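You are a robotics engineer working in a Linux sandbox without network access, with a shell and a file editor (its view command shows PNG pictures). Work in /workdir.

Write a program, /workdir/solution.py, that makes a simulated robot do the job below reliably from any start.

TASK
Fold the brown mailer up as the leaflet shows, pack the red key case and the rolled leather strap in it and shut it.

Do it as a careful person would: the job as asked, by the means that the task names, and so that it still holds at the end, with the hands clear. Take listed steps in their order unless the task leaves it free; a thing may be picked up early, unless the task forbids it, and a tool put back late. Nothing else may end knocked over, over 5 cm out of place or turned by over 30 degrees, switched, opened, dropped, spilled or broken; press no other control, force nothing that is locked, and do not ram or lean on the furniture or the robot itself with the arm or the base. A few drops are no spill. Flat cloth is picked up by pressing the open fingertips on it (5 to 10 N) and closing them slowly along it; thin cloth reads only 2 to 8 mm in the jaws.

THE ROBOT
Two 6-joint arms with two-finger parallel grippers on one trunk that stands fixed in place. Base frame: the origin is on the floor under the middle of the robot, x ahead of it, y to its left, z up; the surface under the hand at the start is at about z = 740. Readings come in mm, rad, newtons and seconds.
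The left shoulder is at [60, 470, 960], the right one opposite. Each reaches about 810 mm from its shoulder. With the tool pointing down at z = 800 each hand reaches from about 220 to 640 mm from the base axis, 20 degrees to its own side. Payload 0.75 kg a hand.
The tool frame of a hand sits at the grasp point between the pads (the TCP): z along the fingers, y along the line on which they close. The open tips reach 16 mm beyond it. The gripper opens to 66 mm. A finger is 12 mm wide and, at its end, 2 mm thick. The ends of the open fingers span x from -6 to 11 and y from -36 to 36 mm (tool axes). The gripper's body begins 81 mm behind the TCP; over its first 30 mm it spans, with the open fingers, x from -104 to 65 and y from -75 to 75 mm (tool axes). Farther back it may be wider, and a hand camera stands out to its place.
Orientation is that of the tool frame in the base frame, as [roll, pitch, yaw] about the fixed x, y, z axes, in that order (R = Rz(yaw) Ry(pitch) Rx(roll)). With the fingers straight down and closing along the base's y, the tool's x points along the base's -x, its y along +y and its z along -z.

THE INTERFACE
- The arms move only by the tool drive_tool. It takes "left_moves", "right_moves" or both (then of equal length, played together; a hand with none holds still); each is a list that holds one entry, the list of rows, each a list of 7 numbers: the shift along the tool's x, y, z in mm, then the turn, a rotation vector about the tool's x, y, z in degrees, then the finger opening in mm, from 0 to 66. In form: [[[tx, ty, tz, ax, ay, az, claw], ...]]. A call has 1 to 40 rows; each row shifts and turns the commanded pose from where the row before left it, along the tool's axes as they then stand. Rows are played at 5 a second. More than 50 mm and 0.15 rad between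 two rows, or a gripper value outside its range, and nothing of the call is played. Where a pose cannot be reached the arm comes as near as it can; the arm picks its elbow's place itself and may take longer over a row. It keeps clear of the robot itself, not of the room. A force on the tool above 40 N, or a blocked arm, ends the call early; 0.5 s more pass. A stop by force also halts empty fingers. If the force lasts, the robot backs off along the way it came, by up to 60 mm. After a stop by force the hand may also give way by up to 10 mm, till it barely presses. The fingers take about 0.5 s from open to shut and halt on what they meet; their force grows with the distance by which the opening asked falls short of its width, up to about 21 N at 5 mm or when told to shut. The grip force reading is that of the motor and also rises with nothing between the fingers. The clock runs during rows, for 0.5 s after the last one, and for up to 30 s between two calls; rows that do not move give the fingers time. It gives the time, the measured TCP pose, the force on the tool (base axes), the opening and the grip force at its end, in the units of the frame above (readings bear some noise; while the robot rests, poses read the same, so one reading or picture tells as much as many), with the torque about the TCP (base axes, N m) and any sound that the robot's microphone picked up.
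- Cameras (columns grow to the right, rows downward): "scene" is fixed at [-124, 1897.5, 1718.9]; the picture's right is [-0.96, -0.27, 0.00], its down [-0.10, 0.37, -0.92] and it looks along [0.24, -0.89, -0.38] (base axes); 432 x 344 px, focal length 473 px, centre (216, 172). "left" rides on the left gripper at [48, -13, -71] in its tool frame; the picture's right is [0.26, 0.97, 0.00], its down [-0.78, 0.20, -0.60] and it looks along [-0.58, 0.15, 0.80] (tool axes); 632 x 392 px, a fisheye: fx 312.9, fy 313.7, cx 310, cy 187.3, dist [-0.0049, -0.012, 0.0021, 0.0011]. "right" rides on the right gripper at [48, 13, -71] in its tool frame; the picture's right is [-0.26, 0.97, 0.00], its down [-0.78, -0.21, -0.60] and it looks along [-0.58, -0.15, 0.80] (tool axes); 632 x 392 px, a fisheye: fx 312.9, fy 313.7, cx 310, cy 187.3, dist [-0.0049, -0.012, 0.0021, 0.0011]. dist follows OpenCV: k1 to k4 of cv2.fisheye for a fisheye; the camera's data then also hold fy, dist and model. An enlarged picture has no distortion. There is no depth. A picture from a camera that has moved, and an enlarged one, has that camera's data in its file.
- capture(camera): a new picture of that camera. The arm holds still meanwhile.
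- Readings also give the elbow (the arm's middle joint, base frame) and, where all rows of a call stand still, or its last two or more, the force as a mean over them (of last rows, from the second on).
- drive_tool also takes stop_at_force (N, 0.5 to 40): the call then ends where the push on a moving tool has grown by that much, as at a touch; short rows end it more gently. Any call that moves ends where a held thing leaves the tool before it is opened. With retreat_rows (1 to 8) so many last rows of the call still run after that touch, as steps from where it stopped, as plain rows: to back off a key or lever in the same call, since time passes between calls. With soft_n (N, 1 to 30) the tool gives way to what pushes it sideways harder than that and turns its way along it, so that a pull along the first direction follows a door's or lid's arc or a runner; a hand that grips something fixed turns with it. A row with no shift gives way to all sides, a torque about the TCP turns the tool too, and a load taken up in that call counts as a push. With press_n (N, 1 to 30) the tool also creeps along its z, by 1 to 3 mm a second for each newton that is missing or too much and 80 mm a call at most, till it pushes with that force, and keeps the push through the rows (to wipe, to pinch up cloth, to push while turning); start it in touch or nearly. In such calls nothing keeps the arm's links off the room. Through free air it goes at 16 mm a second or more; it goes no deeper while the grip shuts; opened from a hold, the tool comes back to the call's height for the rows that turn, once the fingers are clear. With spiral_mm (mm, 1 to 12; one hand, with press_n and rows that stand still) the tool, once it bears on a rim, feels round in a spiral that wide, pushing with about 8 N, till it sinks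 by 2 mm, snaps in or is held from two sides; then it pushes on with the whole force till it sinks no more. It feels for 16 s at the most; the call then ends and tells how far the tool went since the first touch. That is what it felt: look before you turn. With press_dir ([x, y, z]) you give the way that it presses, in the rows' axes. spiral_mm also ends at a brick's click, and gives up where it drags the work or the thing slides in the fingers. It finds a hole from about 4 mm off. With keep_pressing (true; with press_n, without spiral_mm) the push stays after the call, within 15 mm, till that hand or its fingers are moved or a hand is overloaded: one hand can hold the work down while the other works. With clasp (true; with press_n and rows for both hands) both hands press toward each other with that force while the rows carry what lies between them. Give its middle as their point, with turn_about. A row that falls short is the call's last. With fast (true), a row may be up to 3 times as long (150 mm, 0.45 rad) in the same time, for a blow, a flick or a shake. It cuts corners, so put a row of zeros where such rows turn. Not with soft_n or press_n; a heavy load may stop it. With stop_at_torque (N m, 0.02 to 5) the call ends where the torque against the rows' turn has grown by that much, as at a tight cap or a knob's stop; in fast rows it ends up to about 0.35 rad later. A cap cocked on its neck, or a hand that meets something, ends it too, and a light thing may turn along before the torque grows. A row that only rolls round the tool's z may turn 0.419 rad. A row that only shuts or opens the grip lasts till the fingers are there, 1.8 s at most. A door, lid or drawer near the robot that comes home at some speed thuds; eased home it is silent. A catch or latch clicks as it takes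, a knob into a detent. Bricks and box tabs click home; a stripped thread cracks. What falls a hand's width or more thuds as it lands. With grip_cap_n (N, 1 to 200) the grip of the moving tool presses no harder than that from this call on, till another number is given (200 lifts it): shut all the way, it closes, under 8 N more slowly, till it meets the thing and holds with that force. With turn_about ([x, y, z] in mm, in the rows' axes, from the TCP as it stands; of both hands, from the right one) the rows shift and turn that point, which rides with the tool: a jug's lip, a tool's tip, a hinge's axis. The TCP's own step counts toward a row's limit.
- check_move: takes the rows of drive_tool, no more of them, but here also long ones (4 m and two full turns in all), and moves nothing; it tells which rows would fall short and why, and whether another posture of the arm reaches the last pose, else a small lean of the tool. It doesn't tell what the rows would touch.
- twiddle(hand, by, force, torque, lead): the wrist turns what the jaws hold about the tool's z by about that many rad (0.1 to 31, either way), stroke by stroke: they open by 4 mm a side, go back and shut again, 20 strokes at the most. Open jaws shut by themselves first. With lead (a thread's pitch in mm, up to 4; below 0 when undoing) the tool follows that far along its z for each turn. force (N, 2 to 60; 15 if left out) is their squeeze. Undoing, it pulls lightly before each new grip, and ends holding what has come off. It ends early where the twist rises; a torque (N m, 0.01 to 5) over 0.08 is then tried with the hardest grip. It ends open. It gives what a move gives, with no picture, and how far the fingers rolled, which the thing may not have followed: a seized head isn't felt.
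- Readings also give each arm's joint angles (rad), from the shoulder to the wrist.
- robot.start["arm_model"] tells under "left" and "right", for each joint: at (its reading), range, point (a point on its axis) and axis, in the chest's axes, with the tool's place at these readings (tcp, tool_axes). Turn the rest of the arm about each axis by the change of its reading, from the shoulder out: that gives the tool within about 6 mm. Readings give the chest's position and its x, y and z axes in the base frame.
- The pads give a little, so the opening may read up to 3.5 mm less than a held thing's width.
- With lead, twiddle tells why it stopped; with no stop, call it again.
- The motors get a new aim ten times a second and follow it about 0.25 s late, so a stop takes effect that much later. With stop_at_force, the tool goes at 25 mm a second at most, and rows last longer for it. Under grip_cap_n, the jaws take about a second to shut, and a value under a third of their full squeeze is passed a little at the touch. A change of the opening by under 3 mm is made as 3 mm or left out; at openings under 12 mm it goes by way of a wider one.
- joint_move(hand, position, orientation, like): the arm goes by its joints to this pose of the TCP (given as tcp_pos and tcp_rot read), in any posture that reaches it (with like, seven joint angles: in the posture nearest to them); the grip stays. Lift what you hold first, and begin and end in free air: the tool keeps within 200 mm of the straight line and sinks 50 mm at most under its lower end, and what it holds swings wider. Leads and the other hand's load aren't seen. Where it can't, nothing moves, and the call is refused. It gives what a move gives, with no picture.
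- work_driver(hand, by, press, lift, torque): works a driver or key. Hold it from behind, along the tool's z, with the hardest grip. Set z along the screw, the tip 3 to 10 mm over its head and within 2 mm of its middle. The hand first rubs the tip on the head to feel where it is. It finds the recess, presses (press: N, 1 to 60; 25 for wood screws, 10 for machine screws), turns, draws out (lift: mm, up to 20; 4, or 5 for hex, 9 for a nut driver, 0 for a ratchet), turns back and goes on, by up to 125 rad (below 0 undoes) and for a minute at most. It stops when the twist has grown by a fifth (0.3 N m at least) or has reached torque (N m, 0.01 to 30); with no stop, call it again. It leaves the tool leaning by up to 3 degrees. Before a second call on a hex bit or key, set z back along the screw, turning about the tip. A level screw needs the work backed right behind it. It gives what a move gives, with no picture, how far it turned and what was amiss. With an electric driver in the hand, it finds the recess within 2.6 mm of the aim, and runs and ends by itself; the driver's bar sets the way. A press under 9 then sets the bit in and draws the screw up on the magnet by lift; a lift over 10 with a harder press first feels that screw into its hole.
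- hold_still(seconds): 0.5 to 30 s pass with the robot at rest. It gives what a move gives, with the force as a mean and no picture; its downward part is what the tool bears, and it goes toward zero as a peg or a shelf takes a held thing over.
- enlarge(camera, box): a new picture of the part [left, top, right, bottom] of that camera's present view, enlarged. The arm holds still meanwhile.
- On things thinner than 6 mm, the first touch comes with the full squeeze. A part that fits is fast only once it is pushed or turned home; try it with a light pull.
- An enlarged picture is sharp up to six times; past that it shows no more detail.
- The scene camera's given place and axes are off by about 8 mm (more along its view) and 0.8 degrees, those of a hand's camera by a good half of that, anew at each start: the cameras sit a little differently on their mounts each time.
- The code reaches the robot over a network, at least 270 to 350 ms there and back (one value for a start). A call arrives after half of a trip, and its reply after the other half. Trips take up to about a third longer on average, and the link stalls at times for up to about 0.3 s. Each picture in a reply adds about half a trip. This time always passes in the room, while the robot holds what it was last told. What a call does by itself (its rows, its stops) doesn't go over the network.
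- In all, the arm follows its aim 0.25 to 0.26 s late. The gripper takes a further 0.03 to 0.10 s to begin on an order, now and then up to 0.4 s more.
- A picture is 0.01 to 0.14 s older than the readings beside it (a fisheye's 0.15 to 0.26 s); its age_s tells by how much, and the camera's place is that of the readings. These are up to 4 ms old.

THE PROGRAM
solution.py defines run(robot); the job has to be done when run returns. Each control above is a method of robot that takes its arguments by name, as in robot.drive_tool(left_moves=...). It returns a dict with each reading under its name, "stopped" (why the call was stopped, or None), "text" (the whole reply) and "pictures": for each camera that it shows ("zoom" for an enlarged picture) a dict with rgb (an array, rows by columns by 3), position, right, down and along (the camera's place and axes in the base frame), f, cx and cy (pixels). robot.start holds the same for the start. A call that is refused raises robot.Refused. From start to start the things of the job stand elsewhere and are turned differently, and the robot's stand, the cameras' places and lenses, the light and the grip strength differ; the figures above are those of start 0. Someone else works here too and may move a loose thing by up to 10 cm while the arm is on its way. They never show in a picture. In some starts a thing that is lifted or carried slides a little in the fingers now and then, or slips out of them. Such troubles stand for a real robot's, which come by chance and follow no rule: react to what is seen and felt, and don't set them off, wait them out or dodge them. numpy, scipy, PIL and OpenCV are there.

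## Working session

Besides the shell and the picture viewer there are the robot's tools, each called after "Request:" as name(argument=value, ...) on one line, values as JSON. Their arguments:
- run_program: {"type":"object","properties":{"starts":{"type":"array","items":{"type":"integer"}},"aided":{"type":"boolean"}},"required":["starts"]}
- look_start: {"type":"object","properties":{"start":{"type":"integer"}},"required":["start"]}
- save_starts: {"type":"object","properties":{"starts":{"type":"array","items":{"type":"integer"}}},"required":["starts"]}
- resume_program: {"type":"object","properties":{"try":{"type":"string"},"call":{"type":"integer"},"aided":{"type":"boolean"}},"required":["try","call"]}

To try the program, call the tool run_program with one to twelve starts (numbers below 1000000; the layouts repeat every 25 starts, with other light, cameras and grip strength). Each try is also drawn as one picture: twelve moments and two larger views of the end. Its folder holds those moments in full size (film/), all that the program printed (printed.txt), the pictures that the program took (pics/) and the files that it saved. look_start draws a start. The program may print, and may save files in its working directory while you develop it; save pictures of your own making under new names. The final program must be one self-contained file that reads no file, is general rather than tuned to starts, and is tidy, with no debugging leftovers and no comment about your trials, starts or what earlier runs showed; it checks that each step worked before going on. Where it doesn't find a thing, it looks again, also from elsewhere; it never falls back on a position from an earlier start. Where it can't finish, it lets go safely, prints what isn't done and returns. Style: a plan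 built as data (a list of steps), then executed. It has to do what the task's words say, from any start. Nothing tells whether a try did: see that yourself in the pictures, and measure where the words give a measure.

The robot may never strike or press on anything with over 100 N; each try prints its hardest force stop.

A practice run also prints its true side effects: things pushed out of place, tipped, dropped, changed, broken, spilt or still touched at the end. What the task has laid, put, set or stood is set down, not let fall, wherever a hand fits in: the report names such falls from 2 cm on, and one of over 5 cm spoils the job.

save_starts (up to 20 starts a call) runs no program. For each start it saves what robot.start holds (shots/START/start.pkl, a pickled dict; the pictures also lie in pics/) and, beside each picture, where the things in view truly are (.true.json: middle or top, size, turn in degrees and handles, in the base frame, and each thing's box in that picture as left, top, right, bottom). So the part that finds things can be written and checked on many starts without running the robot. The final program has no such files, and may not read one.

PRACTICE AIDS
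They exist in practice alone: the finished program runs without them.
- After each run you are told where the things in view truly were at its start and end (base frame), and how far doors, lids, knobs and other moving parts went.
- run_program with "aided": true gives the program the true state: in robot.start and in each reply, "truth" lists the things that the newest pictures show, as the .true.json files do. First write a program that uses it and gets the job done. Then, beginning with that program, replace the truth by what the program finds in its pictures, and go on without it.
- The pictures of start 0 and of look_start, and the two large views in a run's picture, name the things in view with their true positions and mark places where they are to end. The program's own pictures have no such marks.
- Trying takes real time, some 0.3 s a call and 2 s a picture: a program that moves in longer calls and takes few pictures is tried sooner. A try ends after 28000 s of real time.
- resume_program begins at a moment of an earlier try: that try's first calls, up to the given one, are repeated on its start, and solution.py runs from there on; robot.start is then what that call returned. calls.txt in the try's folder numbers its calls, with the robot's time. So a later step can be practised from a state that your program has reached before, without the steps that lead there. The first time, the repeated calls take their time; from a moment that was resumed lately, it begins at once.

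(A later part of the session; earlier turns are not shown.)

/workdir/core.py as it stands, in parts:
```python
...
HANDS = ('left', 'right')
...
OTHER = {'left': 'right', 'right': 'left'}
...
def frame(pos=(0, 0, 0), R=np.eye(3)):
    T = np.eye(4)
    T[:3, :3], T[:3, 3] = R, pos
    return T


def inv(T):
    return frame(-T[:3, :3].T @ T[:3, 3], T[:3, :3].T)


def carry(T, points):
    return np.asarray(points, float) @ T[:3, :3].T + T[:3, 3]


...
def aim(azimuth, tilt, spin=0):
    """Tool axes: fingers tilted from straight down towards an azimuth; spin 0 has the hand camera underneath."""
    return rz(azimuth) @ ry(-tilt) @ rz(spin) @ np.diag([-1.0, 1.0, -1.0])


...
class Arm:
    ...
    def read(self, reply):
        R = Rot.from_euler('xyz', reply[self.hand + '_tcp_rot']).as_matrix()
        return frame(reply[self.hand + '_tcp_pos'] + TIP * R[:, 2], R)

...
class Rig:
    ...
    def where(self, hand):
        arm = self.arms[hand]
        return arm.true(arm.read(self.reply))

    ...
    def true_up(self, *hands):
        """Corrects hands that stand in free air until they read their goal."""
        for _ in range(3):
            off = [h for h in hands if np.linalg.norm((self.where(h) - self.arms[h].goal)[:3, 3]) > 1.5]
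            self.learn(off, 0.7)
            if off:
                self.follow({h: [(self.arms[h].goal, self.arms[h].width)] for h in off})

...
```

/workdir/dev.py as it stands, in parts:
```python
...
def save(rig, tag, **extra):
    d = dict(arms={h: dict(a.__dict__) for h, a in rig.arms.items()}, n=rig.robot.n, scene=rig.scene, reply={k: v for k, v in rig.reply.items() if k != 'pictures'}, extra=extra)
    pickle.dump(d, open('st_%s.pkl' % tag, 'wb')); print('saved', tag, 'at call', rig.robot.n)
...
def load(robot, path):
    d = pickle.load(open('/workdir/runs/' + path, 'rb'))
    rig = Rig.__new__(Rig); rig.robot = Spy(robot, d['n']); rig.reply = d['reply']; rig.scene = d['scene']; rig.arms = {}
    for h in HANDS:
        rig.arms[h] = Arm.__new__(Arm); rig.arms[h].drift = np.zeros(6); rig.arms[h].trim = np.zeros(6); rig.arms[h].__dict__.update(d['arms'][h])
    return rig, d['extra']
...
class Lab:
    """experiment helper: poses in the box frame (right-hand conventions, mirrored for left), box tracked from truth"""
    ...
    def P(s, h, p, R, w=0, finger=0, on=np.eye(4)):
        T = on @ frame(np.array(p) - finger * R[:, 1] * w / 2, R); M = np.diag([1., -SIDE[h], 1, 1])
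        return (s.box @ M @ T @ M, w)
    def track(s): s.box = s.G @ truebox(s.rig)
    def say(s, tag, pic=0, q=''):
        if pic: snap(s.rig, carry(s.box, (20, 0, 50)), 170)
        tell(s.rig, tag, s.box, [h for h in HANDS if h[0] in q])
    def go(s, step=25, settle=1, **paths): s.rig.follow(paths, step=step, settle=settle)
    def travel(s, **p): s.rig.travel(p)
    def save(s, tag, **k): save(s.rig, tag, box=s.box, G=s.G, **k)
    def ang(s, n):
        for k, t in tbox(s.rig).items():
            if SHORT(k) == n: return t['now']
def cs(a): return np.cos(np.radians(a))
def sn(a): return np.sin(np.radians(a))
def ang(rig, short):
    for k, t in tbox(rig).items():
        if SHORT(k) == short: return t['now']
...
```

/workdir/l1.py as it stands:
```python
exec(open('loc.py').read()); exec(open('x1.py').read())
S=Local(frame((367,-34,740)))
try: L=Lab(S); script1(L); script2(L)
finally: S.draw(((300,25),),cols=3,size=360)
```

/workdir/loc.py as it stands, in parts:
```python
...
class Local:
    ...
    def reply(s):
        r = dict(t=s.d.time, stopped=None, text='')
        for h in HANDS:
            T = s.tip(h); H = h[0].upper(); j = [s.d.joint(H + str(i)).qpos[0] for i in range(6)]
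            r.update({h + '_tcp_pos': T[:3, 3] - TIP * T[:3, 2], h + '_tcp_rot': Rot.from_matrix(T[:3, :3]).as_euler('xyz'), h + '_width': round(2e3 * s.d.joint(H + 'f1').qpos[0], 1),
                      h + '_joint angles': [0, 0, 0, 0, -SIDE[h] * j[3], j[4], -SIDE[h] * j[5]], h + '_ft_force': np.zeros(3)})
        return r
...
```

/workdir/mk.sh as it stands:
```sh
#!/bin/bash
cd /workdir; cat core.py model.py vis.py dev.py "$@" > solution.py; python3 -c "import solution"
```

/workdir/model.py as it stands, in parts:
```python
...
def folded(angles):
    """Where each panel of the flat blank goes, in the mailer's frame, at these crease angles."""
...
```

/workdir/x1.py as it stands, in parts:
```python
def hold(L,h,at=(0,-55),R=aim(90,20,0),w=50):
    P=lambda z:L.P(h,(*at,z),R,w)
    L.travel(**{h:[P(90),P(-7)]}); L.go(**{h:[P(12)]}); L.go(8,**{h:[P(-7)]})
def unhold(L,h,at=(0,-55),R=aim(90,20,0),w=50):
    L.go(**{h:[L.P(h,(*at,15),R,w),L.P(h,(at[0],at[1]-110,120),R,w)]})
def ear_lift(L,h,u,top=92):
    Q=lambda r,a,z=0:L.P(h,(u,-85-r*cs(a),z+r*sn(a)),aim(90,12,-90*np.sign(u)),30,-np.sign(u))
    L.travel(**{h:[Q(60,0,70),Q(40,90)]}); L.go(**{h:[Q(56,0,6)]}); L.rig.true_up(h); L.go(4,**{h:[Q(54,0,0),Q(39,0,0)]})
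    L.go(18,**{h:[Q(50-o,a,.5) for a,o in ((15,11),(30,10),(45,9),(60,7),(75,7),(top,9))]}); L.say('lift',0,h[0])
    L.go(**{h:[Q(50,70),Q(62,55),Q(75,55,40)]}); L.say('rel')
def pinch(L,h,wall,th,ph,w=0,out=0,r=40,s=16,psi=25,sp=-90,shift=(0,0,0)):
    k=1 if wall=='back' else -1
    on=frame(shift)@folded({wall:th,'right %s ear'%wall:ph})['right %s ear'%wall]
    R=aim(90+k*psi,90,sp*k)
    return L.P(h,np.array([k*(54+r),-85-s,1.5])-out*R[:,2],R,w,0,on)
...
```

```bash
cd /workdir; python3 - <<'E'
s=open('x1.py').read()
a=s.index('def pinch('); 
s=s[:a]+'''def pinch(L,h,wall,th,ph,w=0,out=0,lead=0,r=44,s=16,psi=22,sp=90,shift=(0,0,0)):
    k=1 if wall=='back' else -1
    on=lambda t:frame(shift)@folded({wall:t,'right %s ear'%wall:ph})['right %s ear'%wall]
    R=on(th+lead)[:3,:3]@aim(90+k*psi,90,sp*k)
    return L.P(h,carry(on(th),[k*(54+r),-85-s,1.5])-out*R[:,2],R,w)
def script1(L):
    for h in HANDS:
        hold(L,OTHER[h]); L.say('hold',0,OTHER[h][0]); L.track()
        ear_lift(L,h,80); 
        L.go(**{h:[L.P(h,(60,-200,140),aim(90,12,-90),30)]})
        unhold(L,OTHER[h]); L.track()
    L.say('ears',1); L.save('ears')
def script2(L,wall='back',sp=90):
    B=lambda *a,**k:{h:[pinch(L,h,wall,*x,sp=sp,**k) for x in a] for h in HANDS}
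    ph=lambda t:np.interp(t,(15,60,90,120,150,170),(44,25,0,-22,-36,-42))
    L.track()
    L.travel(**B((0,44,22,90,15),*[(t,ph(t)) for t in range(17,171,17)])); L.go(**B((0,44,22,45,15))); L.rig.true_up(*HANDS); L.go(10,**B((0,44,22,0,15))); L.say('in',1,'lr')
    L.go(settle=4,**B((8,44,0,0,7))); L.say('pinch',0,'lr'); L.save('pinch')
    for a,b in ((8,45),(45,90),(90,120),(120,150),(150,170)):
        L.go(14,**B(*[(t,ph(t)) for t in np.linspace(a,b,4)[1:]])); L.say('th%d'%b,b in(90,170),'lr')
    L.go(14,**B(*[(t,ph(t)) for t in (155,140,125,110,95,85)])); L.say('back',0,'lr')
    L.go(settle=3,**B((85,4,24))); L.go(**B((85,4,24,70))); L.say('off',1); L.save('back')
'''
open('x1.py','w').write(s)
E
time python3 l1.py | tail -n +8 | grep -v '^      q'
```

```text
lift      box [371.1 -35.3  -0. ] y0.2 t0 LbackE=49 RbackE=99 | Lf+1~floor:17 Lf-1~floor:18 Rf-1~RbackE:28 Rf-1~table:46 | 
rel       box [371.2 -35.4  -0. ] y0.2 t0 LbackE=49 RbackE=50 | Lf+1~floor:5 Lf-1~floor:18 Rf-1~RbackE:15 | 
ears      box [370.7 -34.8   0. ] y0.1 t0 LbackE=49 RbackE=50 | Lf+1~floor:3 Lf-1~floor:18 | 
in        box [370.7 -34.8   0. ] y0.1 t0 LbackE=49 RbackE=50 |  | 
pinch     box [374.8 -34.2  -0. ] y-0.1 t0 back=13 LbackE=44 RbackE=44 | Lf+1~LbackE:24 Lf-1~LbackE:26 Rf+1~RbackE:23 Rf-1~RbackE:23 | 
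th45      box [372.1 -34.9   1.1] y0.2 t1 back=44 LbackE=31 RbackE=32 | Lf+1~LbackE:25 Lf-1~LbackE:24 Rf+1~RbackE:25 Rf-1~RbackE:25 | 
th90      box [333.  -34.9  10.9] y-0.7 t11 front=11 back=62 lid=-2 LbackE=2 | Ld405~table:103 Lf+1~LbackE:29 Lf-1~LbackE:30 Rd405~table:102 Rf+1~RbackE:34 Rf-1~RbackE:38 | 
th120     box [370.  -35.3   1.1] y0.1 t1 front=5 back=119 LbackE=-22 RbackE=-22 | Ld405~table:337 Lf+1~LbackE:32 Lf-1~LbackE:28 Rd405~table:132 Rf+1~RbackE:28 Rf-1~RbackE:30 | 
th150     box [368.1 -35.8   0.7] y0.1 t1 front=4 back=149 LbackE=-36 RbackE=-36 | Lf+1~LbackE:28 Lf-1~LbackE:26 Rf+1~RbackE:26 Rf-1~RbackE:25 | 
th170     box [367.2 -35.9   0.4] y-0.1 t0 front=4 back=169 LbackE=-42 RbackE=-42 | Lf+1~LbackE:26 Lf-1~LbackE:33 Rf+1~RbackE:27 Rf-1~RbackE:27 | 
back      box [382.2 -37.1   8.3] y0.5 t7 front=6 back=81 LbackE=4 RbackE=5 | Ld405~table:49 Lf+1~LbackE:36 Lf-1~LbackE:36 Rd405~table:61 Rf+1~RbackE:35 Rf-1~RbackE:33 | 
off       box [378.2 -37.6  -0. ] y0.2 t0 front=6 back=81 LbackE=4 RbackE=5 | Ld405~strap:0 Ld405~table:15 Lf+1~LbackE:26 Lf-1~LbackE:24 Rd405~table:25 Rf+1~RbackE:17 Rf-1~RbackE:10 | 
real	0m16.412s
user	0m16.491s
sys	0m0.089s
```

```bash
cd /workdir; sed -i "s/def script2(L,wall='back',sp=90)/def script2(L,wall='back',sp=-90)/" x1.py; time python3 l1.py | tail -n +12 
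```

```text
in        box [370.7 -34.8   0. ] y0.1 t0 LbackE=49 RbackE=50 |  | Lpitch=17 Rpitch=16
      q [ -30.   66.   36.  126.  -56. -162.]
      q [  23.   61.   42. -125.  -57.  153.]
pinch     box [374.7 -34.1  -0. ] y-0.1 t0 back=13 LbackE=44 RbackE=44 | Lf+1~LbackE:23 Lf-1~LbackE:23 Rf+1~RbackE:25 Rf-1~RbackE:23 | 
      q [ -31.   65.   36.  126.  -56. -162.]
      q [  23.   60.   41. -125.  -57.  153.]
th45      box [371.8 -34.4   1.2] y-0.0 t1 back=44 LbackE=32 RbackE=31 | Lf+1~LbackE:24 Lf-1~LbackE:28 Rf+1~RbackE:31 Rf-1~RbackE:25 | 
      q [ -32.   54.   50.   92.  -39. -103.]
      q [ 24.  51.  55. -93. -44.  96.]
th90      box [370.6 -34.9   2.4] y0.0 t2 front=2 back=87 lid=-3 | Lf+1~LbackE:26 Lf-1~LbackE:27 Rf+1~RbackE:32 Rf-1~RbackE:31 | 
      q [-29.  58.  58.  77. -56. -34.]
      q [ 20.  55.  63. -83. -61.  29.]
th120     box [369.6 -35.2   1.7] y0.1 t2 front=2 back=118 LbackE=-22 RbackE=-22 | Lf+1~LbackE:26 Lf-1~LbackE:27 Rf+1~RbackE:34 Rf-1~RbackE:32 | 
      q [-31.  56.  53.  92. -53. -11.]
      q [ 22.  53.  58. -96. -58.   5.]
th150     box [368.1 -35.2   1.1] y0.2 t1 front=2 back=148 lid=-2 LbackE=-36 RbackE=-36 | Lf+1~LbackE:26 Lf-1~LbackE:26 Rf+1~RbackE:28 Rf-1~RbackE:24 | 
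      q [-37.  49.  55.  87. -34.  19.]
      q [ 29.  45.  60. -88. -39. -28.]
th170     box [367.1 -35.2   0.7] y0.2 t1 front=2 back=169 lid=-2 LbackE=-42 RbackE=-42 | Lf+1~LbackE:26 Lf-1~LbackE:28 Rf+1~RbackE:27 Rf-1~RbackE:23 | 
      q [-44.  47.  61.  51. -24.  66.]
      q [ 35.  44.  67. -54. -31. -71.]
back      box [370.  -34.9   1.4] y0.2 t1 front=2 back=84 LbackE=4 RbackE=4 | Lf+1~LbackE:27 Lf-1~LbackE:25 Rf+1~RbackE:30 Rf-1~RbackE:32 | 
      q [-30.  58.  59.  74. -55. -38.]
      q [ 20.  55.  63. -80. -60.  34.]
off       box [369.9 -34.9  -0. ] y0.2 t0 front=2 back=84 LbackE=4 RbackE=4 | Lf+1~LbackE:10 Lf-1~LbackE:14 Rf+1~RbackE:22 Rf-1~RbackE:24 | 
real	0m15.889s
user	0m15.941s
sys	0m0.121s
```

```bash
cd /workdir; cat > r1.py <<'E'
def run(robot):
    rig,ex=load(robot,'017_start13/st_drag.pkl'); L=Lab(rig,ex['box'],ex['G']); L.track()
    try: script1(L); script2(L)
    except Trouble as e: print('TROUBLE',e); L.say('trouble',1,'lr')
E
./mk.sh x1.py r1.py
```

```text
(no output)
```

Request:
resume_program(try="017_start13", call=42, aided=true)

```text
start 13: the program ran to its end; ended at 175 s after 42 calls; force stops 0; side effects: none; picture: runs/026_start13/film.png
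truly, at the start (base frame, mm): brown mailer middle [320.0, -93.0, 741.0], turned -85.0 degrees; red key case middle [383.0, -435.0, 748.0], turned 19.0 degrees; brown mailer inside top [324.0, -93.0, 743.0], turned -85.0 degrees; rolled leather strap middle [370.0, 283.0, 751.0], turned -90.0 degrees; brown mailer right inner wall middle [337.0, -281.0, 741.0], turned to 0.0 degrees (shut 90.0, open 0.0); brown mailer right wall top middle [334.0, -247.0, 741.0], turned to 0.0 degrees (shut 90.0, open 0.0); brown mailer right outer wall middle [331.0, -213.0, 741.0], turned to -0.0 degrees (shut 90.0, open 0.0); brown mailer right back ear middle [414.0, -193.0, 741.0], turned to 0.0 degrees (shut 90.0, open 0.0); brown mailer left back ear middle [393.0, 23.0, 741.0], turned to 0.0 degrees (shut 90.0, open 0.0); brown mailer left outer wall middle [308.0, 26.0, 741.0], turned to -0.0 degrees (shut 90.0, open 0.0); brown mailer left wall top middle [305.0, 61.0, 741.0], turned to 0.0 degrees (shut 90.0, open 0.0); brown mailer right front ear middle [246.0, -209.0, 741.0], turned to -0.0 degrees (shut 90.0, open 0.0); brown mailer left inner wall middle [302.0, 95.0, 741.0], turned to 0.0 degrees (shut 90.0, open 0.0); brown mailer left lid wing middle [479.0, 23.0, 741.0], turned to 0.0 degrees (shut 90.0, open 0.0); brown mailer back wall middle [405.0, -85.0, 741.0], turned to -0.0 degrees (shut 90.0, open 0.0); brown mailer left front ear middle [226.0, 7.0, 741.0], turned to -0.0 degrees (shut 90.0, open 0.0)
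truly, at the end (base frame, mm): brown mailer middle [382.0, -37.0, 741.0], turned -89.0 degrees; red key case middle [383.0, -435.0, 748.0], turned 19.0 degrees; brown mailer inside top [386.0, -37.0, 743.0], turned -89.0 degrees; rolled leather strap middle [370.0, 283.0, 751.0], turned -90.0 degrees; brown mailer left inner wall middle [378.0, 152.0, 742.0], turned to 0.0 degrees (shut 90.0, open 0.0); brown mailer right inner wall middle [386.0, -226.0, 742.0], turned to -0.0 degrees (shut 90.0, open 0.0); brown mailer left wall top middle [379.0, 118.0, 742.0], turned to 0.0 degrees (shut 90.0, open 0.0); brown mailer right wall top middle [385.0, -192.0, 742.0], turned to -0.0 degrees (shut 90.0, open 0.0); brown mailer left back ear middle [464.0, 74.0, 743.0], turned to 3.8 degrees (shut 90.0, open 0.0); brown mailer left outer wall middle [380.0, 83.0, 742.0], turned to 0.0 degrees (shut 90.0, open 0.0); brown mailer right back ear middle [468.0, -144.0, 743.0], turned to 4.8 degrees (shut 90.0, open 0.0); brown mailer right outer wall middle [384.0, -157.0, 742.0], turned to 0.1 degrees (shut 90.0, open 0.0); brown mailer left lid wing middle [550.0, 67.0, 742.0], turned to 0.2 degrees (shut 90.0, open 0.0); brown mailer right lid wing middle [554.0, -133.0, 742.0], turned to 0.3 degrees (shut 90.0, open 0.0); brown mailer left front ear middle [296.0, 70.0, 742.0], turned to 0.0 degrees (shut 90.0, open 0.0); brown mailer right front ear middle [300.0, -147.0, 742.0], turned to 0.0 degrees (shut 90.0, open 0.0)
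truly, parts that move: brown mailer right inner wall turns from 90 (shut) to 0 (open) degrees: 0 at the start, 0 to 0 on the way, -0 at the end; brown mailer right wall top turns from 90 (shut) to 0 (open) degrees: 0 at the start, 0 to 0 on the way, -0 at the end; brown mailer right outer wall turns from 90 (shut) to 0 (open) degrees: -0 at the start, -0 to 0.2 on the way, 0.1 at the end; brown mailer right back ear turns from 90 (shut) to 0 (open) degrees: 0 at the start, 0 to 5.2 on the way, 4.8 at the end; brown mailer left back ear turns from 90 (shut) to 0 (open) degrees: 0 at the start, 0 to 4.4 on the way, 3.8 at the end; brown mailer left outer wall turns from 90 (shut) to 0 (open) degrees: -0 at the start, -0 to 0.3 on the way, 0 at the end; brown mailer left wall top turns from 90 (shut) to 0 (open) degrees: 0 at the start, 0 to 0 on the way, 0 at the end; brown mailer right front ear turns from 90 (shut) to 0 (open) degrees: -0 at the start, -0 to -0 on the way, 0 at the end
  6.1 -50.    6. ] err [ 6.1  5.  13. ] F [ -8.9 -10.7  24.1] w 50.0
[51 104s] lift box [374.0, -30.0, 741.0] -1.0 t0 LbackE=4 | l tip [81.4 67.8 47.3] err [ 1.4 -1.1  2.7] F [-9.7 10.   0.2] w 30.0
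[52 106s] rel box [374.0, -29.0, 741.0] -1.0 t0 LbackE=4
[57 118s] hold box [379.0, -37.0, 741.0] -1.0 t0 LbackE=4 | l tip [ 2.2 49.5  6.4] err [ 2.2 -5.5 13.4] F [-7.9 11.6 16.7] w 50.4
[62 131s] lift box [382.0, -37.0, 741.0] 1.0 t0 LbackE=4 RbackE=5 | r tip [ 80.7 -67.7  43.7] err [ 0.7  1.2 -0.9] F [-9.8 -7.1  1.2] w 30.0
[63 133s] rel box [382.0, -37.0, 741.0] 1.0 t0 LbackE=4 RbackE=5
[66 138s] ears box [382.0, -37.0, 742.0] 1.0 t0 LbackE=4 RbackE=5
saved ears at call 66
[72 151s] in box [382.0, -37.0, 741.0] 1.0 t0 LbackE=4 RbackE=5 | l tip [97.8 97.2 13.1] err [-0.2  0.7  0.5] F [-8.3  4.4  4.8] w 22.0 | r tip [ 95.9 -96.2  13.7] err [-2.1  0.3  1.1] F [-9.6 -3.8  4.3] w 22.0
[73 153s] pinch box [382.0, -37.0, 741.0] 1.0 t0 LbackE=4 RbackE=5 | l tip [95.7 98.2 17.3] err [-0.3  1.7 -1.3] F [12.6 -6.4 -7.1] w 0.0 | r tip [ 96.  -96.5  19.2] err [-0.   0.   0.6] F [11.5  4.  -6.8] w 0.0
saved pinch at call 73
[74 156s] th45 box [382.0, -37.0, 741.0] 1.0 t0 LbackE=4 RbackE=5 | l tip [79.1 99.9 36.9] err [-0.1  1.2 -1.6] F [ 8.2 -5.7 -7.6] w 0.0 | r tip [ 77.5 -99.6  38.6] err [-1.8 -0.9  0.1] F [ 6.4  3.3 -7. ] w 0.0
[76 159s] th90 box [382.0, -37.0, 741.0] 1.0 t0 LbackE=4 RbackE=5 | l tip [52.5 99.9 44.5] err [-1.5 -1.1 -1. ] F [-6.6  2.7  5. ] w 0.0 | r tip [  51.6 -101.1   46. ] err [-2.4 -0.1  0.5] F [-6.7 -2.3  4.3] w 0.0
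[77 162s] th120 box [382.0, -37.0, 741.0] 1.0 t0 LbackE=4 RbackE=5 | l tip [ 36.8 100.   40.9] err [-0.4  0.2 -1.7] F [ 0.   0.2 -5.7] w 0.0 | r tip [  35.6 -100.3   42.8] err [-1.6 -0.5  0.2] F [ 5.8  1.1 -6.6] w 0.0
[78 164s] th150 box [382.0, -37.0, 741.0] 1.0 t0 LbackE=4 RbackE=5 | l tip [19.5 99.  30.5] err [-1.1  1.1 -1.2] F [ 7.7 -4.3 -7.5] w 0.0 | r tip [ 19.2 -99.3  31.7] err [-1.4 -1.4  0. ] F [ 7.8  3.7 -6.4] w 0.0
[80 166s] th170 box [382.0, -37.0, 741.0] 1.0 t0 LbackE=4 RbackE=5 | l tip [11.  99.1 18.8] err [-1.6  2.2 -0.9] F [ 6.  -5.  -6.7] w 0.0 | r tip [  10.7 -100.4   19.3] err [-1.9 -3.5 -0.4] F [ 7.4  3.3 -7.8] w 0.0
[81 171s] back box [382.0, -37.0, 741.0] 1.0 t0 LbackE=4 RbackE=5 | l tip [ 54.7 100.8  42.7] err [-2.  -0.2 -2.8] F [ 6.2 -2.6 -7.7] w 0.0 | r tip [  54.5 -101.5   45. ] err [-2.2 -0.6 -0.5] F [ 6.5  1.4 -7.4] w 0.0
[84 175s] off box [382.0, -37.0, 741.0] 1.0 t0 LbackE=4 RbackE=5
saved back at call 84
```

```bash
cd /workdir; head -3 runs/026_start13/printed.txt; for r in 018 019 020 021 022 023; do echo "== $r"; sed -n '/^def run(robot)/,$p' runs/${r}_start13/solution.py | cut -c1-220; cut -c1-200 runs/${r}_start13/printed.txt | head -24; done
```

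```text
[45 92s] hold box [371.0, -31.0, 741.0] 0.0 t0  | r tip [  6.1 -50.    6. ] err [ 6.1  5.  13. ] F [ -8.9 -10.7  24.1] w 50.0
[51 104s] lift box [374.0, -30.0, 741.0] -1.0 t0 LbackE=4 | l tip [81.4 67.8 47.3] err [ 1.4 -1.1  2.7] F [-9.7 10.   0.2] w 30.0
[52 106s] rel box [374.0, -29.0, 741.0] -1.0 t0 LbackE=4
== 018
def run(robot):
    rig,ex=load(robot,'017_start13/st_drag.pkl'); L=Lab(rig,ex['box'],ex['G']); P=L.P
    RL=aim(-70,20,0); RR=aim(0,10,90)
    L.go(left=[P((30,70,60),RL),P((35,62,12),RL)],right=[P((-127,-50,40),RR,66,1),P((-127,-50,8),RR,66,1)],step=30); rig.true_up(*HANDS)
    L.go(left=[P((35,64,-2),RL)],right=[P((-124,-50,0),RR,66,1)],step=6); L.show('hold',HANDS); L.track()
    arc=lambda r,angs,R=RR,w=66,f=1:[P((-54-r*cs(a),-50,0.5+r*sn(a)),R,w,f) for a in angs]
    L.go(right=arc(59,[0]),step=3); L.show('pin',['right'])
    L.go(right=arc(58,[15,30,45,60]),step=20); L.show('lift',['right'])
    L.go(right=arc(78,[60]),step=8); L.show('rel',['right'],(-60,0,20))
    RC=aim(60,0,120)
    L.go(right=[P((-125,-50,70),RC),P((-122,-50,4),RC)],step=15); L.show('behind',['right'])
    last=10
    for a in (60,90,120,140,160,170):
        L.go(right=arc(50,range(last,a+1,10),RC,0,0),step=10); L.show('push %d'%a,['right']); last=a
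    L.show('max',HANDS,(-60,0,20))
    L.go(right=arc(50,range(160,50,-10),RC,0,0),step=15); L.show('rel',['right'],(-60,0,20))
    rig.robot.hold_still(seconds=10); L.go(right=[P((-100,-150,120),RC)],left=[P((30,150,120),RL)]); L.show('10s',[],(0,0,20),250)
    save(rig,'front',box=L.box,G=L.G)
[45 91s] hold box [369.0, -37.0, 741.0] 1.0 t0  | l tip [34.9 60.6  6.1] err [-0.1 -3.4  8.1] F [-2.6  2.8 12.5] w 0.0 | r tip [-90.5 -49.7   6.6] err [1.  0.3 0.8] F [-5.4 -7.4  8.3] w 66.0
[46 93s] pin box [369.0, -37.0, 741.0] 1.0 t0  | r tip [-86.3 -45.9   6.5] err [-5.8  4.1  0.2] F [-7.9 -6.5  6.4] w 66.0
[47 95s] lift box [371.0, -38.0, 741.0] 2.0 t0 front=1 | r tip [-49.6 -49.9  54.8] err [ 0.9  0.1 -1.7] F [-0.1 -0.6 -5.2] w 66.0
[49 96s] rel box [371.0, -38.0, 741.0] 2.0 t0 front=1 | r tip [-59.7 -48.9  73.3] err [ 0.8  1.1 -0.5] F [ 6.1  8.  -4.1] w 66.0
[50 102s] behind box [371.0, -38.0, 741.0] 2.0 t0 front=1 | r tip [-119.4  -49.8    4.6] err [2.6 0.2 0.6] F [1.1 2.5 3.2] w 0.0
[51 104s] push 60 box [371.0, -38.0, 741.0] 2.0 t0  | r tip [-76.9 -50.1  43.3] err [ 2.1 -0.1 -0.5] F [-0.2 -0.1 -5.8] w 0.0
[52 106s] push 90 box [371.0, -38.0, 741.0] 2.0 t0  | r tip [-52.  -48.6  51.6] err [2.  1.4 1.1] F [-5.4 -7.5  1.8] w 0.0
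[53 108s] push 120 box [371.0, -38.0, 741.0] 2.0 t0  | r tip [-28.2 -49.5  44.2] err [0.8 0.5 0.4] F [-6.8 -7.9  2.1] w 0.0
[54 110s] push 140 box [371.0, -38.0, 741.0] 2.0 t0  | r tip [-14.9 -48.2  33.2] err [0.8 1.8 0.5] F [-5.4 -6.1  1.5] w 0.0
[55 112s] push 160 box [371.0, -38.0, 741.0] 2.0 t0  | r tip [ -6.9 -48.3  19. ] err [0.2 1.7 1.4] F [-6.5 -8.   2.7] w 0.0
[56 113s] push 170 box [371.0, -38.0, 741.0] 2.0 t0  | r tip [ -4.3 -48.4  10.1] err [0.5 1.6 0.9] F [-6.7 -6.6  2.7] w 0.0
[57 113s] max box [371.0, -38.0, 741.0] 2.0 t0  | l tip [33.9 62.8  6.1] err [ 0.9 -4.2  8.1] F [-2.7  3.3 12. ] w 0.0 | r tip [ -4.3 -48.4  10.1] err [0.5 1.6 0.9] F [-6.7 -6.6  2.7] w 0.0
[59 117s] rel box [371.0, -38.0, 741.0] 2.0 t0  | r tip [-79.2 -47.2  43.8] err [-0.2  2.8 -0. ] F [ 6.1  9.2 -4.2] w 0.0
[62 131s] 10s box [370.0, -34.0, 742.0] 2.0 t0 
saved front at call 62
== 019
def run(robot):
    rig,ex=load(robot,'017_start13/st_drag.pkl'); L=Lab(rig,ex['box'],ex['G']); P=L.P
    RL=aim(-70,20,0)
    def trial(name,c,az,r,R,w,f,over,first=False):
        d=rz(az)[:,0]; c=np.array(c,float)
        Q=lambda rad,a,z=0:P(c-d*rad*cs(a)+[0,0,z+rad*sn(a)],R,w,f)
        L.go(right=[Q(r+10,0,50),Q(r+10,0,8)],step=30); rig.true_up('right')
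        L.go(right=[Q(r+7,0,0)],step=6); L.track()
        L.go(right=[Q(r-over,0,0)],step=3); L.show('pin '+name,['right'])
        out=[]
        for a in (2,4,6,8,11,14,18,23,30,40):
            L.go(right=[Q(r-over,a,0.5)],step=10,settle=0)
            W=rig.where('right'); p=carry(inv(L.box),W[:3,3]+f*W[:3,1]*w/2)-c
            out.append('%.1f:r%.1f a%.1f'%(ang(rig,name),np.hypot(p@d,p[2]),np.degrees(np.arctan2(p[2],-p@d))))
        print('   ',' | '.join(out))
        L.go(right=[Q(r+15,40,20)],step=20); L.show('rel'); L.track()
    L.go(left=[P((30,70,60),RL),P((5,62,12),RL)],step=30); L.go(left=[P((5,64,-4),RL)],step=6); snap(rig); L.show('hold',['left']); L.track()
    trial('front',(-54,-50,0),0,63,aim(0,10,90),66,1,7)
    trial('RfrontE',(-80,-85,0),90,50,aim(90,15,-90),66,-1,5)
    trial('RbackE',(80,-85,0),90,50,aim(90,25,-90),0,0,7)
    trial('Rinner',(0,-155,0),90,65,aim(90,15,-90),66,-1,5)
  TEXT 43 ['left hand out of reach, approached as far as the arm can: row 10 (row 10: the arm would meet the other arm; short by 18.0 mm and 0.035 rad)']
Traceback (most recent call last):
  File "solution.py", line 514, in run
    L.go(left=[P((30,70,60),RL),P((5,62,12),RL)],step=30); L.go(left=[P((5,64,-4),RL)],step=6); snap(rig); L.show('hold',['left']); L.track()
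    ~~~~^^^^^^^^^^^^^^^^^^^^^^^^^^^^^^^^^^^^^^^^^^^^^^^^^
  File "solution.py", line 492, in go
    def go(s, step=25, settle=1, **paths): s.rig.follow(paths, step=step, settle=settle)
                                           ~~~~~~~~~~~~^^^^^^^^^^^^^^^^^^^^^^^^^^^^^^^^^
  File "solution.py", line 207, in follow
    raise Trouble('the arm was stopped: %s' % (self.reply['stopped'] or 'out of reach'))
<run_path>.Trouble: the arm was stopped: out of reach
== 020
def run(robot):
    rig,ex=load(robot,'017_start13/st_drag.pkl'); L=Lab(rig,ex['box'],ex['G']); P=L.P
    RL=aim(-70,20,0)
    def trial(name,c,az,r,R,w,f,over,first=False):
        d=rz(az)[:,0]; c=np.array(c,float)
        Q=lambda rad,a,z=0:P(c-d*rad*cs(a)+[0,0,z+rad*sn(a)],R,w,f)
        L.go(right=[Q(r+10,0,50),Q(r+10,0,8)],step=30); rig.true_up('right')
        L.go(right=[Q(r+7,0,0)],step=6); L.track()
        L.go(right=[Q(r-over,0,0)],step=3); L.show('pin '+name,['right'])
        out=[]
        for a in (2,4,6,8,11,14,18,23,30,40):
            L.go(right=[Q(r-over,a,0.5)],step=10,settle=0)
            W=rig.where('right'); p=carry(inv(L.box),W[:3,3]+f*W[:3,1]*w/2)-c
            out.append('%.1f:r%.1f a%.1f'%(ang(rig,name),np.hypot(p@d,p[2]),np.degrees(np.arctan2(p[2],-p@d))))
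        print('   ',' | '.join(out))
        L.go(right=[Q(r+15,40,20)],step=20); L.show('rel'); L.track()
    L.go(right=[P((-60,-120,70),aim(40,0,0))]); L.go(left=[P((30,70,60),RL),P((25,62,12),RL)],step=30); L.go(left=[P((25,64,-4),RL)],step=6); snap(rig); L.show('hold',['left']); L.track()
    trial('front',(-54,-50,0),0,63,aim(0,10,90),66,1,7)
    trial('RfrontE',(-80,-85,0),90,50,aim(90,15,-90),66,-1,5)
    trial('RbackE',(80,-85,0),90,50,aim(90,25,-90),0,0,7)
    trial('Rinner',(0,-155,0),90,65,aim(90,15,-90),66,-1,5)
[46 91s] hold box [368.0, -36.0, 741.0] 1.0 t0  | l tip [26.2 59.2  6. ] err [ 1.2 -4.8 10. ] F [-2.   2.9 15.5] w 0.0
[49 98s] pin front box [369.0, -36.0, 741.0] 1.0 t0  | r tip [-84.6 -45.2   6.6] err [-7.1  4.8  0.9] F [-10.7 -12.   10.4] w 66.0
    0.0:r60.6 a1.0 | 0.6:r59.3 a1.6 | 1.2:r58.7 a2.6 | 1.2:r57.5 a6.2 | 1.2:r53.6 a9.5 | 1.2:r53.8 a13.0 | 1.2:r54.2 a17.2 | 1.2:r54.0 a21.9 | 1.2:r52.9 a30.2 | 1.2:r54.3 a39.6
[60 111s] rel box [372.0, -37.0, 741.0] 3.0 t0 front=1
[65 121s] pin RfrontE box [372.0, -37.0, 741.0] 3.0 t0 front=1 | r tip [ -77.9 -107.8    8.5] err [ 2.1 -9.7 -0. ] F [-10.2 -16.7  18.6] w 66.0
    0.0:r46.5 a2.2 | 0.2:r46.4 a2.4 | 0.4:r46.6 a2.7 | 2.4:r46.9 a4.9 | 4.0:r46.6 a6.8 | 0.9:r44.6 a11.3 | 0.9:r45.1 a15.1 | 0.9:r45.0 a19.9 | 0.9:r43.9 a27.8 | 0.9:r44.3 a37.2
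[76 133s] rel box [372.0, -37.0, 741.0] 2.0 t0 front=1 RfrontE=1
[82 143s] pin RbackE box [372.0, -37.0, 741.0] 2.0 t0 front=1 | r tip [  84.8 -135.5    0.2] err [ 4.8 -7.5  0.2] F [-6.8 -7.1  6.9] w 0.0
    0.2:r49.8 a0.7 | 0.5:r49.9 a1.0 | 1.2:r49.7 a1.6 | 3.3:r49.8 a3.6 | 1.2:r42.7 a9.0 | 1.2:r42.7 a11.6 | 1.2:r42.9 a15.5 | 1.2:r43.3 a20.0 | 1.2:r43.4 a26.8 | 1.2:r42.1 a38.0
[93 156s] rel box [372.0, -37.0, 741.0] 2.0 t0 front=1 RbackE=1
[97 162s] pin Rinner box [372.0, -37.0, 741.0] 2.0 t0 front=1 RbackE=1 RfrontE=1 | r tip [   2.7 -190.2    8.4] err [ 2.7 -7.1 -0.1] F [-5.5 -8.1  6.2] w 66.0
    0.0:r62.6 a0.9 | 0.0:r62.6 a2.1 | 0.0:r62.5 a3.6 | 0.5:r62.8 a5.9 | 1.0:r63.2 a8.3 | 1.6:r63.0 a11.2 | 2.4:r63.6 a14.8 | 0.8:r59.3 a21.8 | 0.8:r59.3 a29.5 | 0.8:r58.5 a39.4
[108 175s] rel box [372.0, -37.0, 741.0] 2.0 t0 front=1 RbackE=1 RfrontE=1 Rinner=1 Rtop=1
== 021
def run(robot):
    rig,ex=load(robot,'017_start13/st_drag.pkl'); L=Lab(rig,ex['box'],ex['G']); P=L.P
    RL=aim(-70,20,0)
    def trial(name,c,az,r,R,w,f,over,first=False):
        d=rz(az)[:,0]; c=np.array(c,float)
        Q=lambda rad,a,z=0:P(c-d*rad*cs(a)+[0,0,z+rad*sn(a)],R,w,f)
        L.go(right=[Q(r+10,0,50),Q(r+10,0,8)],step=30); rig.true_up('right')
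        L.go(right=[Q(r+7,0,1)],step=6); L.track(); tipzoom(rig,'right',f*w/2); L.show('near',['right'])
        L.go(right=[Q(r,0,1)],step=3); tipzoom(rig,'right',f*w/2); L.show('touch',['right'])
        L.go(right=[Q(r-over,0,1)],step=3); L.show('pin '+name,['right']); tipzoom(rig,'right',f*w/2)
        out=[]
        for a in (3,6,9):
            L.go(right=[Q(r-over,a,1)],step=10,settle=0); tipzoom(rig,'right',f*w/2)
            W=rig.where('right'); p=carry(inv(L.box),W[:3,3]+f*W[:3,1]*w/2)-c
            out.append('%.1f:r%.1f a%.1f'%(ang(rig,name),np.hypot(p@d,p[2]),np.degrees(np.arctan2(p[2],-p@d))))
        print('   ',' | '.join(out))
        L.go(right=[Q(r+15,40,20)],step=20); L.show('rel'); L.track()
    L.go(right=[P((-60,-120,70),aim(40,0,0))]); L.go(left=[P((30,70,60),RL),P((25,62,12),RL)],step=30); L.go(left=[P((25,64,-4),RL)],step=6); snap(rig); L.show('hold',['left']); L.track()
    trial('RfrontE',(-80,-85,0),90,50,aim(90,15,-90),66,-1,4)
    trial('RbackE',(80,-85,0),90,50,aim(90,45,-90),30,-1,4)
[46 91s] hold box [368.0, -36.0, 741.0] 1.0 t0  | l tip [26.2 59.2  6. ] err [ 1.2 -4.8 10. ] F [-2.   2.9 15.5] w 0.0
[51 99s] near box [369.0, -36.0, 741.0] 1.0 t0  | r tip [ -81.4 -109.4    9.3] err [-0.4  0.7 -0.2] F [-4.1 -5.8  3.5] w 65.6
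[53 101s] touch box [369.0, -36.0, 741.0] 1.0 t0  | r tip [ -79.5 -101.8    9.5] err [ 0.5  1.3 -0.1] F [-4.5 -5.2  2.4] w 65.6
[54 103s] pin RfrontE box [369.0, -36.0, 741.0] 1.0 t0  | r tip [ -79.1 -100.3    9.5] err [ 0.9 -1.2 -0.1] F [-4.8 -6.6  3.2] w 66.0
    2.1:r47.2 a3.4 | 3.9:r47.7 a5.7 | 0.6:r47.4 a8.3
[62 110s] rel box [369.0, -36.0, 741.0] 1.0 t0 RfrontE=1
[67 117s] near box [369.0, -36.0, 741.0] 1.0 t0  | r tip [  81.  -131.5   13.2] err [ 1.  -0.1  1.6] F [-6.2 -2.6  4.3] w 29.6
[69 119s] touch box [369.0, -36.0, 741.0] 1.0 t0  | r tip [  80.4 -124.2   13.1] err [0.4 0.2 1.5] F [-6.9 -3.2  5.4] w 29.6
[70 121s] pin RbackE box [369.0, -36.0, 741.0] 1.0 t0  | r tip [  81.6 -123.8   13.1] err [ 1.6 -3.5  1.5] F [-8.3 -5.8  5.5] w 29.6
    -0.0:r49.4 a3.5 | -0.0:r45.4 a8.4 | -0.0:r45.5 a11.7
[78 128s] rel box [369.0, -37.0, 741.0] 1.0 t0 
== 022
def run(robot):
    rig,ex=load(robot,'017_start13/st_drag.pkl'); L=Lab(rig,ex['box'],ex['G']); P=L.P
    RL=aim(-70,10,0)
    def trial(name,c,az,r,R,w,f,over,step):
        d=rz(az)[:,0]; c=np.array(c,float)
        Q=lambda rad,a,z=0:P(c-d*rad*cs(a)+[0,0,z+rad*sn(a)],R,w,f)
        L.go(right=[Q(r+10,0,50),Q(r+10,0,8)],step=30); rig.true_up('right')
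        L.go(right=[Q(r+6,0,0)],step=6); L.track(); L.show('near',['right'])
        L.go(right=[Q(r-over,0,0.3)],step=4); L.show('pin '+name,['right'])
        L.go(right=[Q(r-over,a,0.5) for a in (12,24,36,48)],step=step); L.show('lift',['right'])
        L.go(right=[Q(r+15,40,10),Q(r+15,40,40)],step=20); L.show('rel'); L.track()
    L.go(right=[P((-60,-120,70),aim(40,0,0))]); L.go(left=[P((30,70,60),RL),P((25,62,12),RL)],step=30); L.go(left=[P((25,64,-8),RL)],step=6); snap(rig); L.show('hold',['left']); L.track()
    trial('RfrontE',(-80,-85,0),90,50,aim(90,12,-90),66,-1,13,15)
    trial('RbackE',(80,-85,0),90,50,aim(90,12,-90),20,-1,13,5)
    trial('Rinner',(0,-155,0),90,65,aim(90,12,-90),66,-1,10,15)
    trial('front',(-54,-50,0),0,63,aim(0,10,90),66,1,15,15)
    snap(rig)
[46 92s] hold box [368.0, -36.0, 741.0] 1.0 t0  | l tip [27.3 60.   4.5] err [ 2.3 -4.  12.5] F [-2.8  3.9 17.8] w 0.0
[49 98s] near box [369.0, -36.0, 741.0] 1.0 t0  | r tip [ -80.2 -108.1    7.2] err [0.8 0.6 0.3] F [-5.5 -6.9  6.4] w 66.0
[50 100s] pin RfrontE box [369.0, -36.0, 741.0] 1.0 t0  | r tip [-77.1 -99.5   6.6] err [ 2.9 -9.7 -0.6] F [ -9.4 -18.   14.9] w 66.0
[51 102s] lift box [370.0, -32.0, 741.0] -1.0 t0 RfrontE=27 | r tip [-80.6 -87.6  29.4] err [ -0.6 -10.1  -5.4] F [ -4.9 -10.   -4.2] w 66.0
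[52 104s] rel box [370.0, -32.0, 741.0] -2.0 t0 RfrontE=9
[54 108s] near box [370.0, -32.0, 741.0] -2.0 t0  | r tip [  80.7 -127.4    2.9] err [0.7 3.9 0.8] F [-7.2 -4.9  2.8] w 20.0
[55 110s] pin RbackE box [372.0, -33.0, 741.0] 0.0 t0  | r tip [  85.5 -122.1    2.4] err [ 5.5 -9.9  0. ] F [-11.1 -12.7   7.5] w 20.8
[56 113s] lift box [374.0, -33.0, 741.0] 1.0 t0 RbackE=31 | r tip [  90.8 -113.9   28.3] err [ 10.8 -13.9  -1.8] F [-1.1 -7.7 -3.2] w 20.8
[57 115s] rel box [374.0, -33.0, 741.0] 1.0 t0 RbackE=12
[60 120s] near box [374.0, -33.0, 741.0] 1.0 t0 RbackE=12 RfrontE=9 | r tip [   0.4 -193.7    6.7] err [ 0.4  0.  -0.2] F [-5.8 -3.6  3.2] w 65.6
[61 122s] pin Rinner box [374.0, -33.0, 741.0] 1.0 t0 RbackE=12 RfrontE=9 | r tip [   1.2 -185.5    6.4] err [ 1.2 -7.8 -0.8] F [-9.2 -9.3  4. ] w 66.0
[62 124s] lift box [375.0, -33.0, 741.0] 2.0 t0 RbackE=12 RfrontE=9 Rinner=23 Rtop=16 | r tip [   4.3 -172.7   46.2] err [  4.3 -13.2  -2. ] F [-3.8 -9.  -2.8] w 66.0
[63 126s] rel box [375.0, -33.0, 741.0] 2.0 t0 RfrontE=9 Rinner=6
[66 133s] near box [375.0, -34.0, 741.0] 2.0 t0 RfrontE=9 | r tip [-89.4 -50.4   6.5] err [ 1.1 -1.4  0.8] F [-5.1 -5.6  9.5] w 66.0
[67 135s] pin front box [376.0, -34.0, 741.0] 2.0 t0 RfrontE=9 | r tip [-83.3 -47.6   6.3] err [-13.8   2.4   0.3] F [-12.5 -11.2   7.6] w 66.0
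[68 137s] lift box [380.0, -35.0, 741.0] 5.0 t0 front=1 RfrontE=9 | r tip [-54.1 -51.2  41.8] err [-0.5 -1.2 -0.1] F [-0.5 -0.2 -5.9] w 65.6
[69 139s] rel box [380.0, -35.0, 741.0] 5.0 t0 front=1 RfrontE=9
== 023
def run(robot):
    rig,ex=load(robot,'017_start13/st_drag.pkl'); L=Lab(rig,ex['box'],ex['G']); P=L.P
    RL=aim(-70,10,0)
    def F(): return L.box[:3,:3].T@rig.reply['right_ft_force']
    def E(): return L.box[:3,:3].T@(rig.where('right')-rig.arms['right'].goal)[:3,3]
    def QQ(c,az,R,w,f):
        d=rz(az)[:,0]; c=np.array(c,float)
        return lambda rad,a,z=0:P(c-d*rad*cs(a)+[0,0,z+rad*sn(a)],R,w,f)
    L.go(right=[P((-60,-120,70),aim(40,0,0))]); L.go(left=[P((30,70,60),RL),P((25,62,12),RL)],step=30); L.go(left=[P((25,64,-8),RL)],step=6); snap(rig); L.show('hold',['left']); L.track()
    Q=QQ((-80,-85,0),90,aim(90,12,-90),66,-1); r=50
    L.go(right=[Q(r+10,0,50),Q(r+10,0,8)],step=30); rig.true_up('right')
    L.go(right=[Q(r+6,0,0),Q(r-12,0,0.3)],step=4)
    L.go(right=[Q(r-o,a,0.5) for a,o in ((15,12),(30,11),(45,9),(60,7),(70,5))],step=12); L.show('lift',['right'])
    L.go(right=[Q(r+15,55,10)],step=20); L.show('rel'); L.track()
    # reference arc in the air, 75 mm higher
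    angs=list(range(20,161,20)); ref={}
    Q=QQ((-85,-85,1.5),90,aim(90,35,-90),0,0)
    L.go(right=[Q(40,0,75)],step=20)
    for a in angs:
        L.go(right=[Q(40,a-10,75),Q(40,a,75)],step=8); ref[a]=(F(),E())
    L.go(right=[Q(70,0,75),Q(65,0,4),Q(40,5,0)],step=15); L.show('under',['right'])
    for a in angs:
        L.go(right=[Q(40,a-10),Q(40,a)],step=8); print(a,'ear',ang(rig,'RfrontE'),'dF',F()-ref[a][0],'dE',E()-ref[a][1],tbox(rig)['brown mailer']['centre'],ang(rig,'front'))
    L.go(right=[Q(40,175)],step=8); L.show('max',['right'],(-60,-60,20))
    L.go(right=[Q(45,a) for a in (150,120,90,60)]+[Q(70,40)],step=15); L.show('rel',[],(-60,-60,20))
    save(rig,'ear',box=L.box,G=L.G)
[46 92s] hold box [368.0, -36.0, 741.0] 1.0 t0  | l tip [27.3 60.   4.5] err [ 2.3 -4.  12.5] F [-2.8  3.9 17.8] w 0.0
[51 102s] lift box [369.0, -35.0, 741.0] 0.0 t0 RfrontE=66 | r tip [-77.9 -68.8  53.2] err [ 2.1 -0.7  3.5] F [-3.1 -5.7  3. ] w 66.0
[52 104s] rel box [369.0, -35.0, 741.0] 0.0 t0 RfrontE=30
[62 122s] under box [369.0, -35.0, 741.0] 0.0 t0 RfrontE=30 | r tip [ -83.9 -124.5    5.9] err [1.1 0.3 0.9] F [-3.9 -3.9  4.3] w 0.0
20 ear 34.4 dF [-2.  -2.6  0.5] dE [-0.1 -2.2 -1.7] [369.0, -35.0, 741.0] 0.1
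40 ear 49.0 dF [ 2.6  1.5 -0.2] dE [ 0.8 -1.2  0.1] [369.0, -35.0, 741.0] 0.1
60 ear 62.2 dF [ 1.3 -1.  -0.5] dE [ 0.8 -2.4 -1.7] [369.0, -35.0, 741.0] 0.1
80 ear 80.1 dF [ 2.7 -0.7  0.5] dE [ 2.  -2.3 -0.6] [369.0, -35.0, 741.0] 0.3
100 ear 100.6 dF [ 0.1 -0.7  0.9] dE [ 1.7 -1.6 -0.7] [369.0, -35.0, 741.0] 0.3
120 ear 119.0 dF [ 0.6 -0.6  0.1] dE [ 1.9 -1.5  1. ] [369.0, -35.0, 741.0] 0.3
140 ear 140.6 dF [ 0.9 -0.6  1.5] dE [ 2.  -0.1  0.4] [369.0, -35.0, 741.0] 0.0
160 ear 162.6 dF [ 1.2 -1.   2.6] dE [ 1.5  0.7 -0.7] [369.0, -35.0, 741.0] 0.0
[72 135s] max box [369.0, -35.0, 741.0] 0.0 t0 RfrontE=172 | r tip [-82.  -43.9   9. ] err [3.  1.2 4. ] F [-6.3 -9.8 10.6] w 0.0
[74 139s] rel box [369.0, -35.0, 741.0] 0.0 t0 RfrontE=94
saved ear at call 74
```

```bash
cd /workdir; cat > r1.py <<'E'
def run(robot):
    rig,ex=load(robot,'026_start13/st_ears.pkl'); L=Lab(rig,ex['box'],ex['G']); L.track()
    for h,u,name in (('right',80,'RbackE'),('left',80,'LbackE')):
        hold(L,OTHER[h],R=aim(90,10,0)); L.say('hold',1,OTHER[h][0]); L.track()
        first=True
        for tilt,z,o in ((12,0,11),(12,-2,11),(12,-4,11),(12,-4,16),(12,-2,7),(12,-2,16),(3,0,11),(3,-2,11),(3,-4,11),(3,-2,7),(3,-2,16),(25,-2,11),(25,-4,11),(-5,-2,11)):
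            Q=lambda r,a,z=0:L.P(h,(u,-85-r*cs(a),z+r*sn(a)),aim(90,tilt,-90),30,-1)
            def tip():
                W=rig.where(h); p=carry(inv(L.box),W[:3,3]-(1 if h=='right' else -1)*W[:3,1]*rig.reply[h+'_width']/2); return '(%.1f %.1f)'%(abs(p[1])-85,p[2])
            if first: L.travel(**{h:[Q(60,0,70)]}); first=False
            L.go(**{h:[Q(42,0,25),Q(42,0,0),Q(42,0,15),Q(56,0,15),Q(55,0,6)]}); L.track(); a0=L.ang(name); rig.true_up(h)
            L.go(4,**{h:[Q(54,0,z)]}); t1=tip()
            L.go(4,**{h:[Q(50-o,0,z)]}); t2=tip(); a1=L.ang(name)
            L.go(6,**{h:[Q(50-o,0,1),Q(50-o,22,0)]}); t3=tip(); a2=L.ang(name)
            L.go(**{h:[Q(60,18,0)]})
            print(h[0],(tilt,z,o),'down',t1,'pin',t2,'up',t3,'ear',a0,a1,a2,L.ang(name),'wall',L.ang('back'))
        L.go(**{h:[L.P(h,(60,-200,140),aim(90,12,-90),30)]}); unhold(L,OTHER[h],R=aim(90,10,0)); L.track()
E
./mk.sh x1.py r1.py
```

```text
(no output)
```

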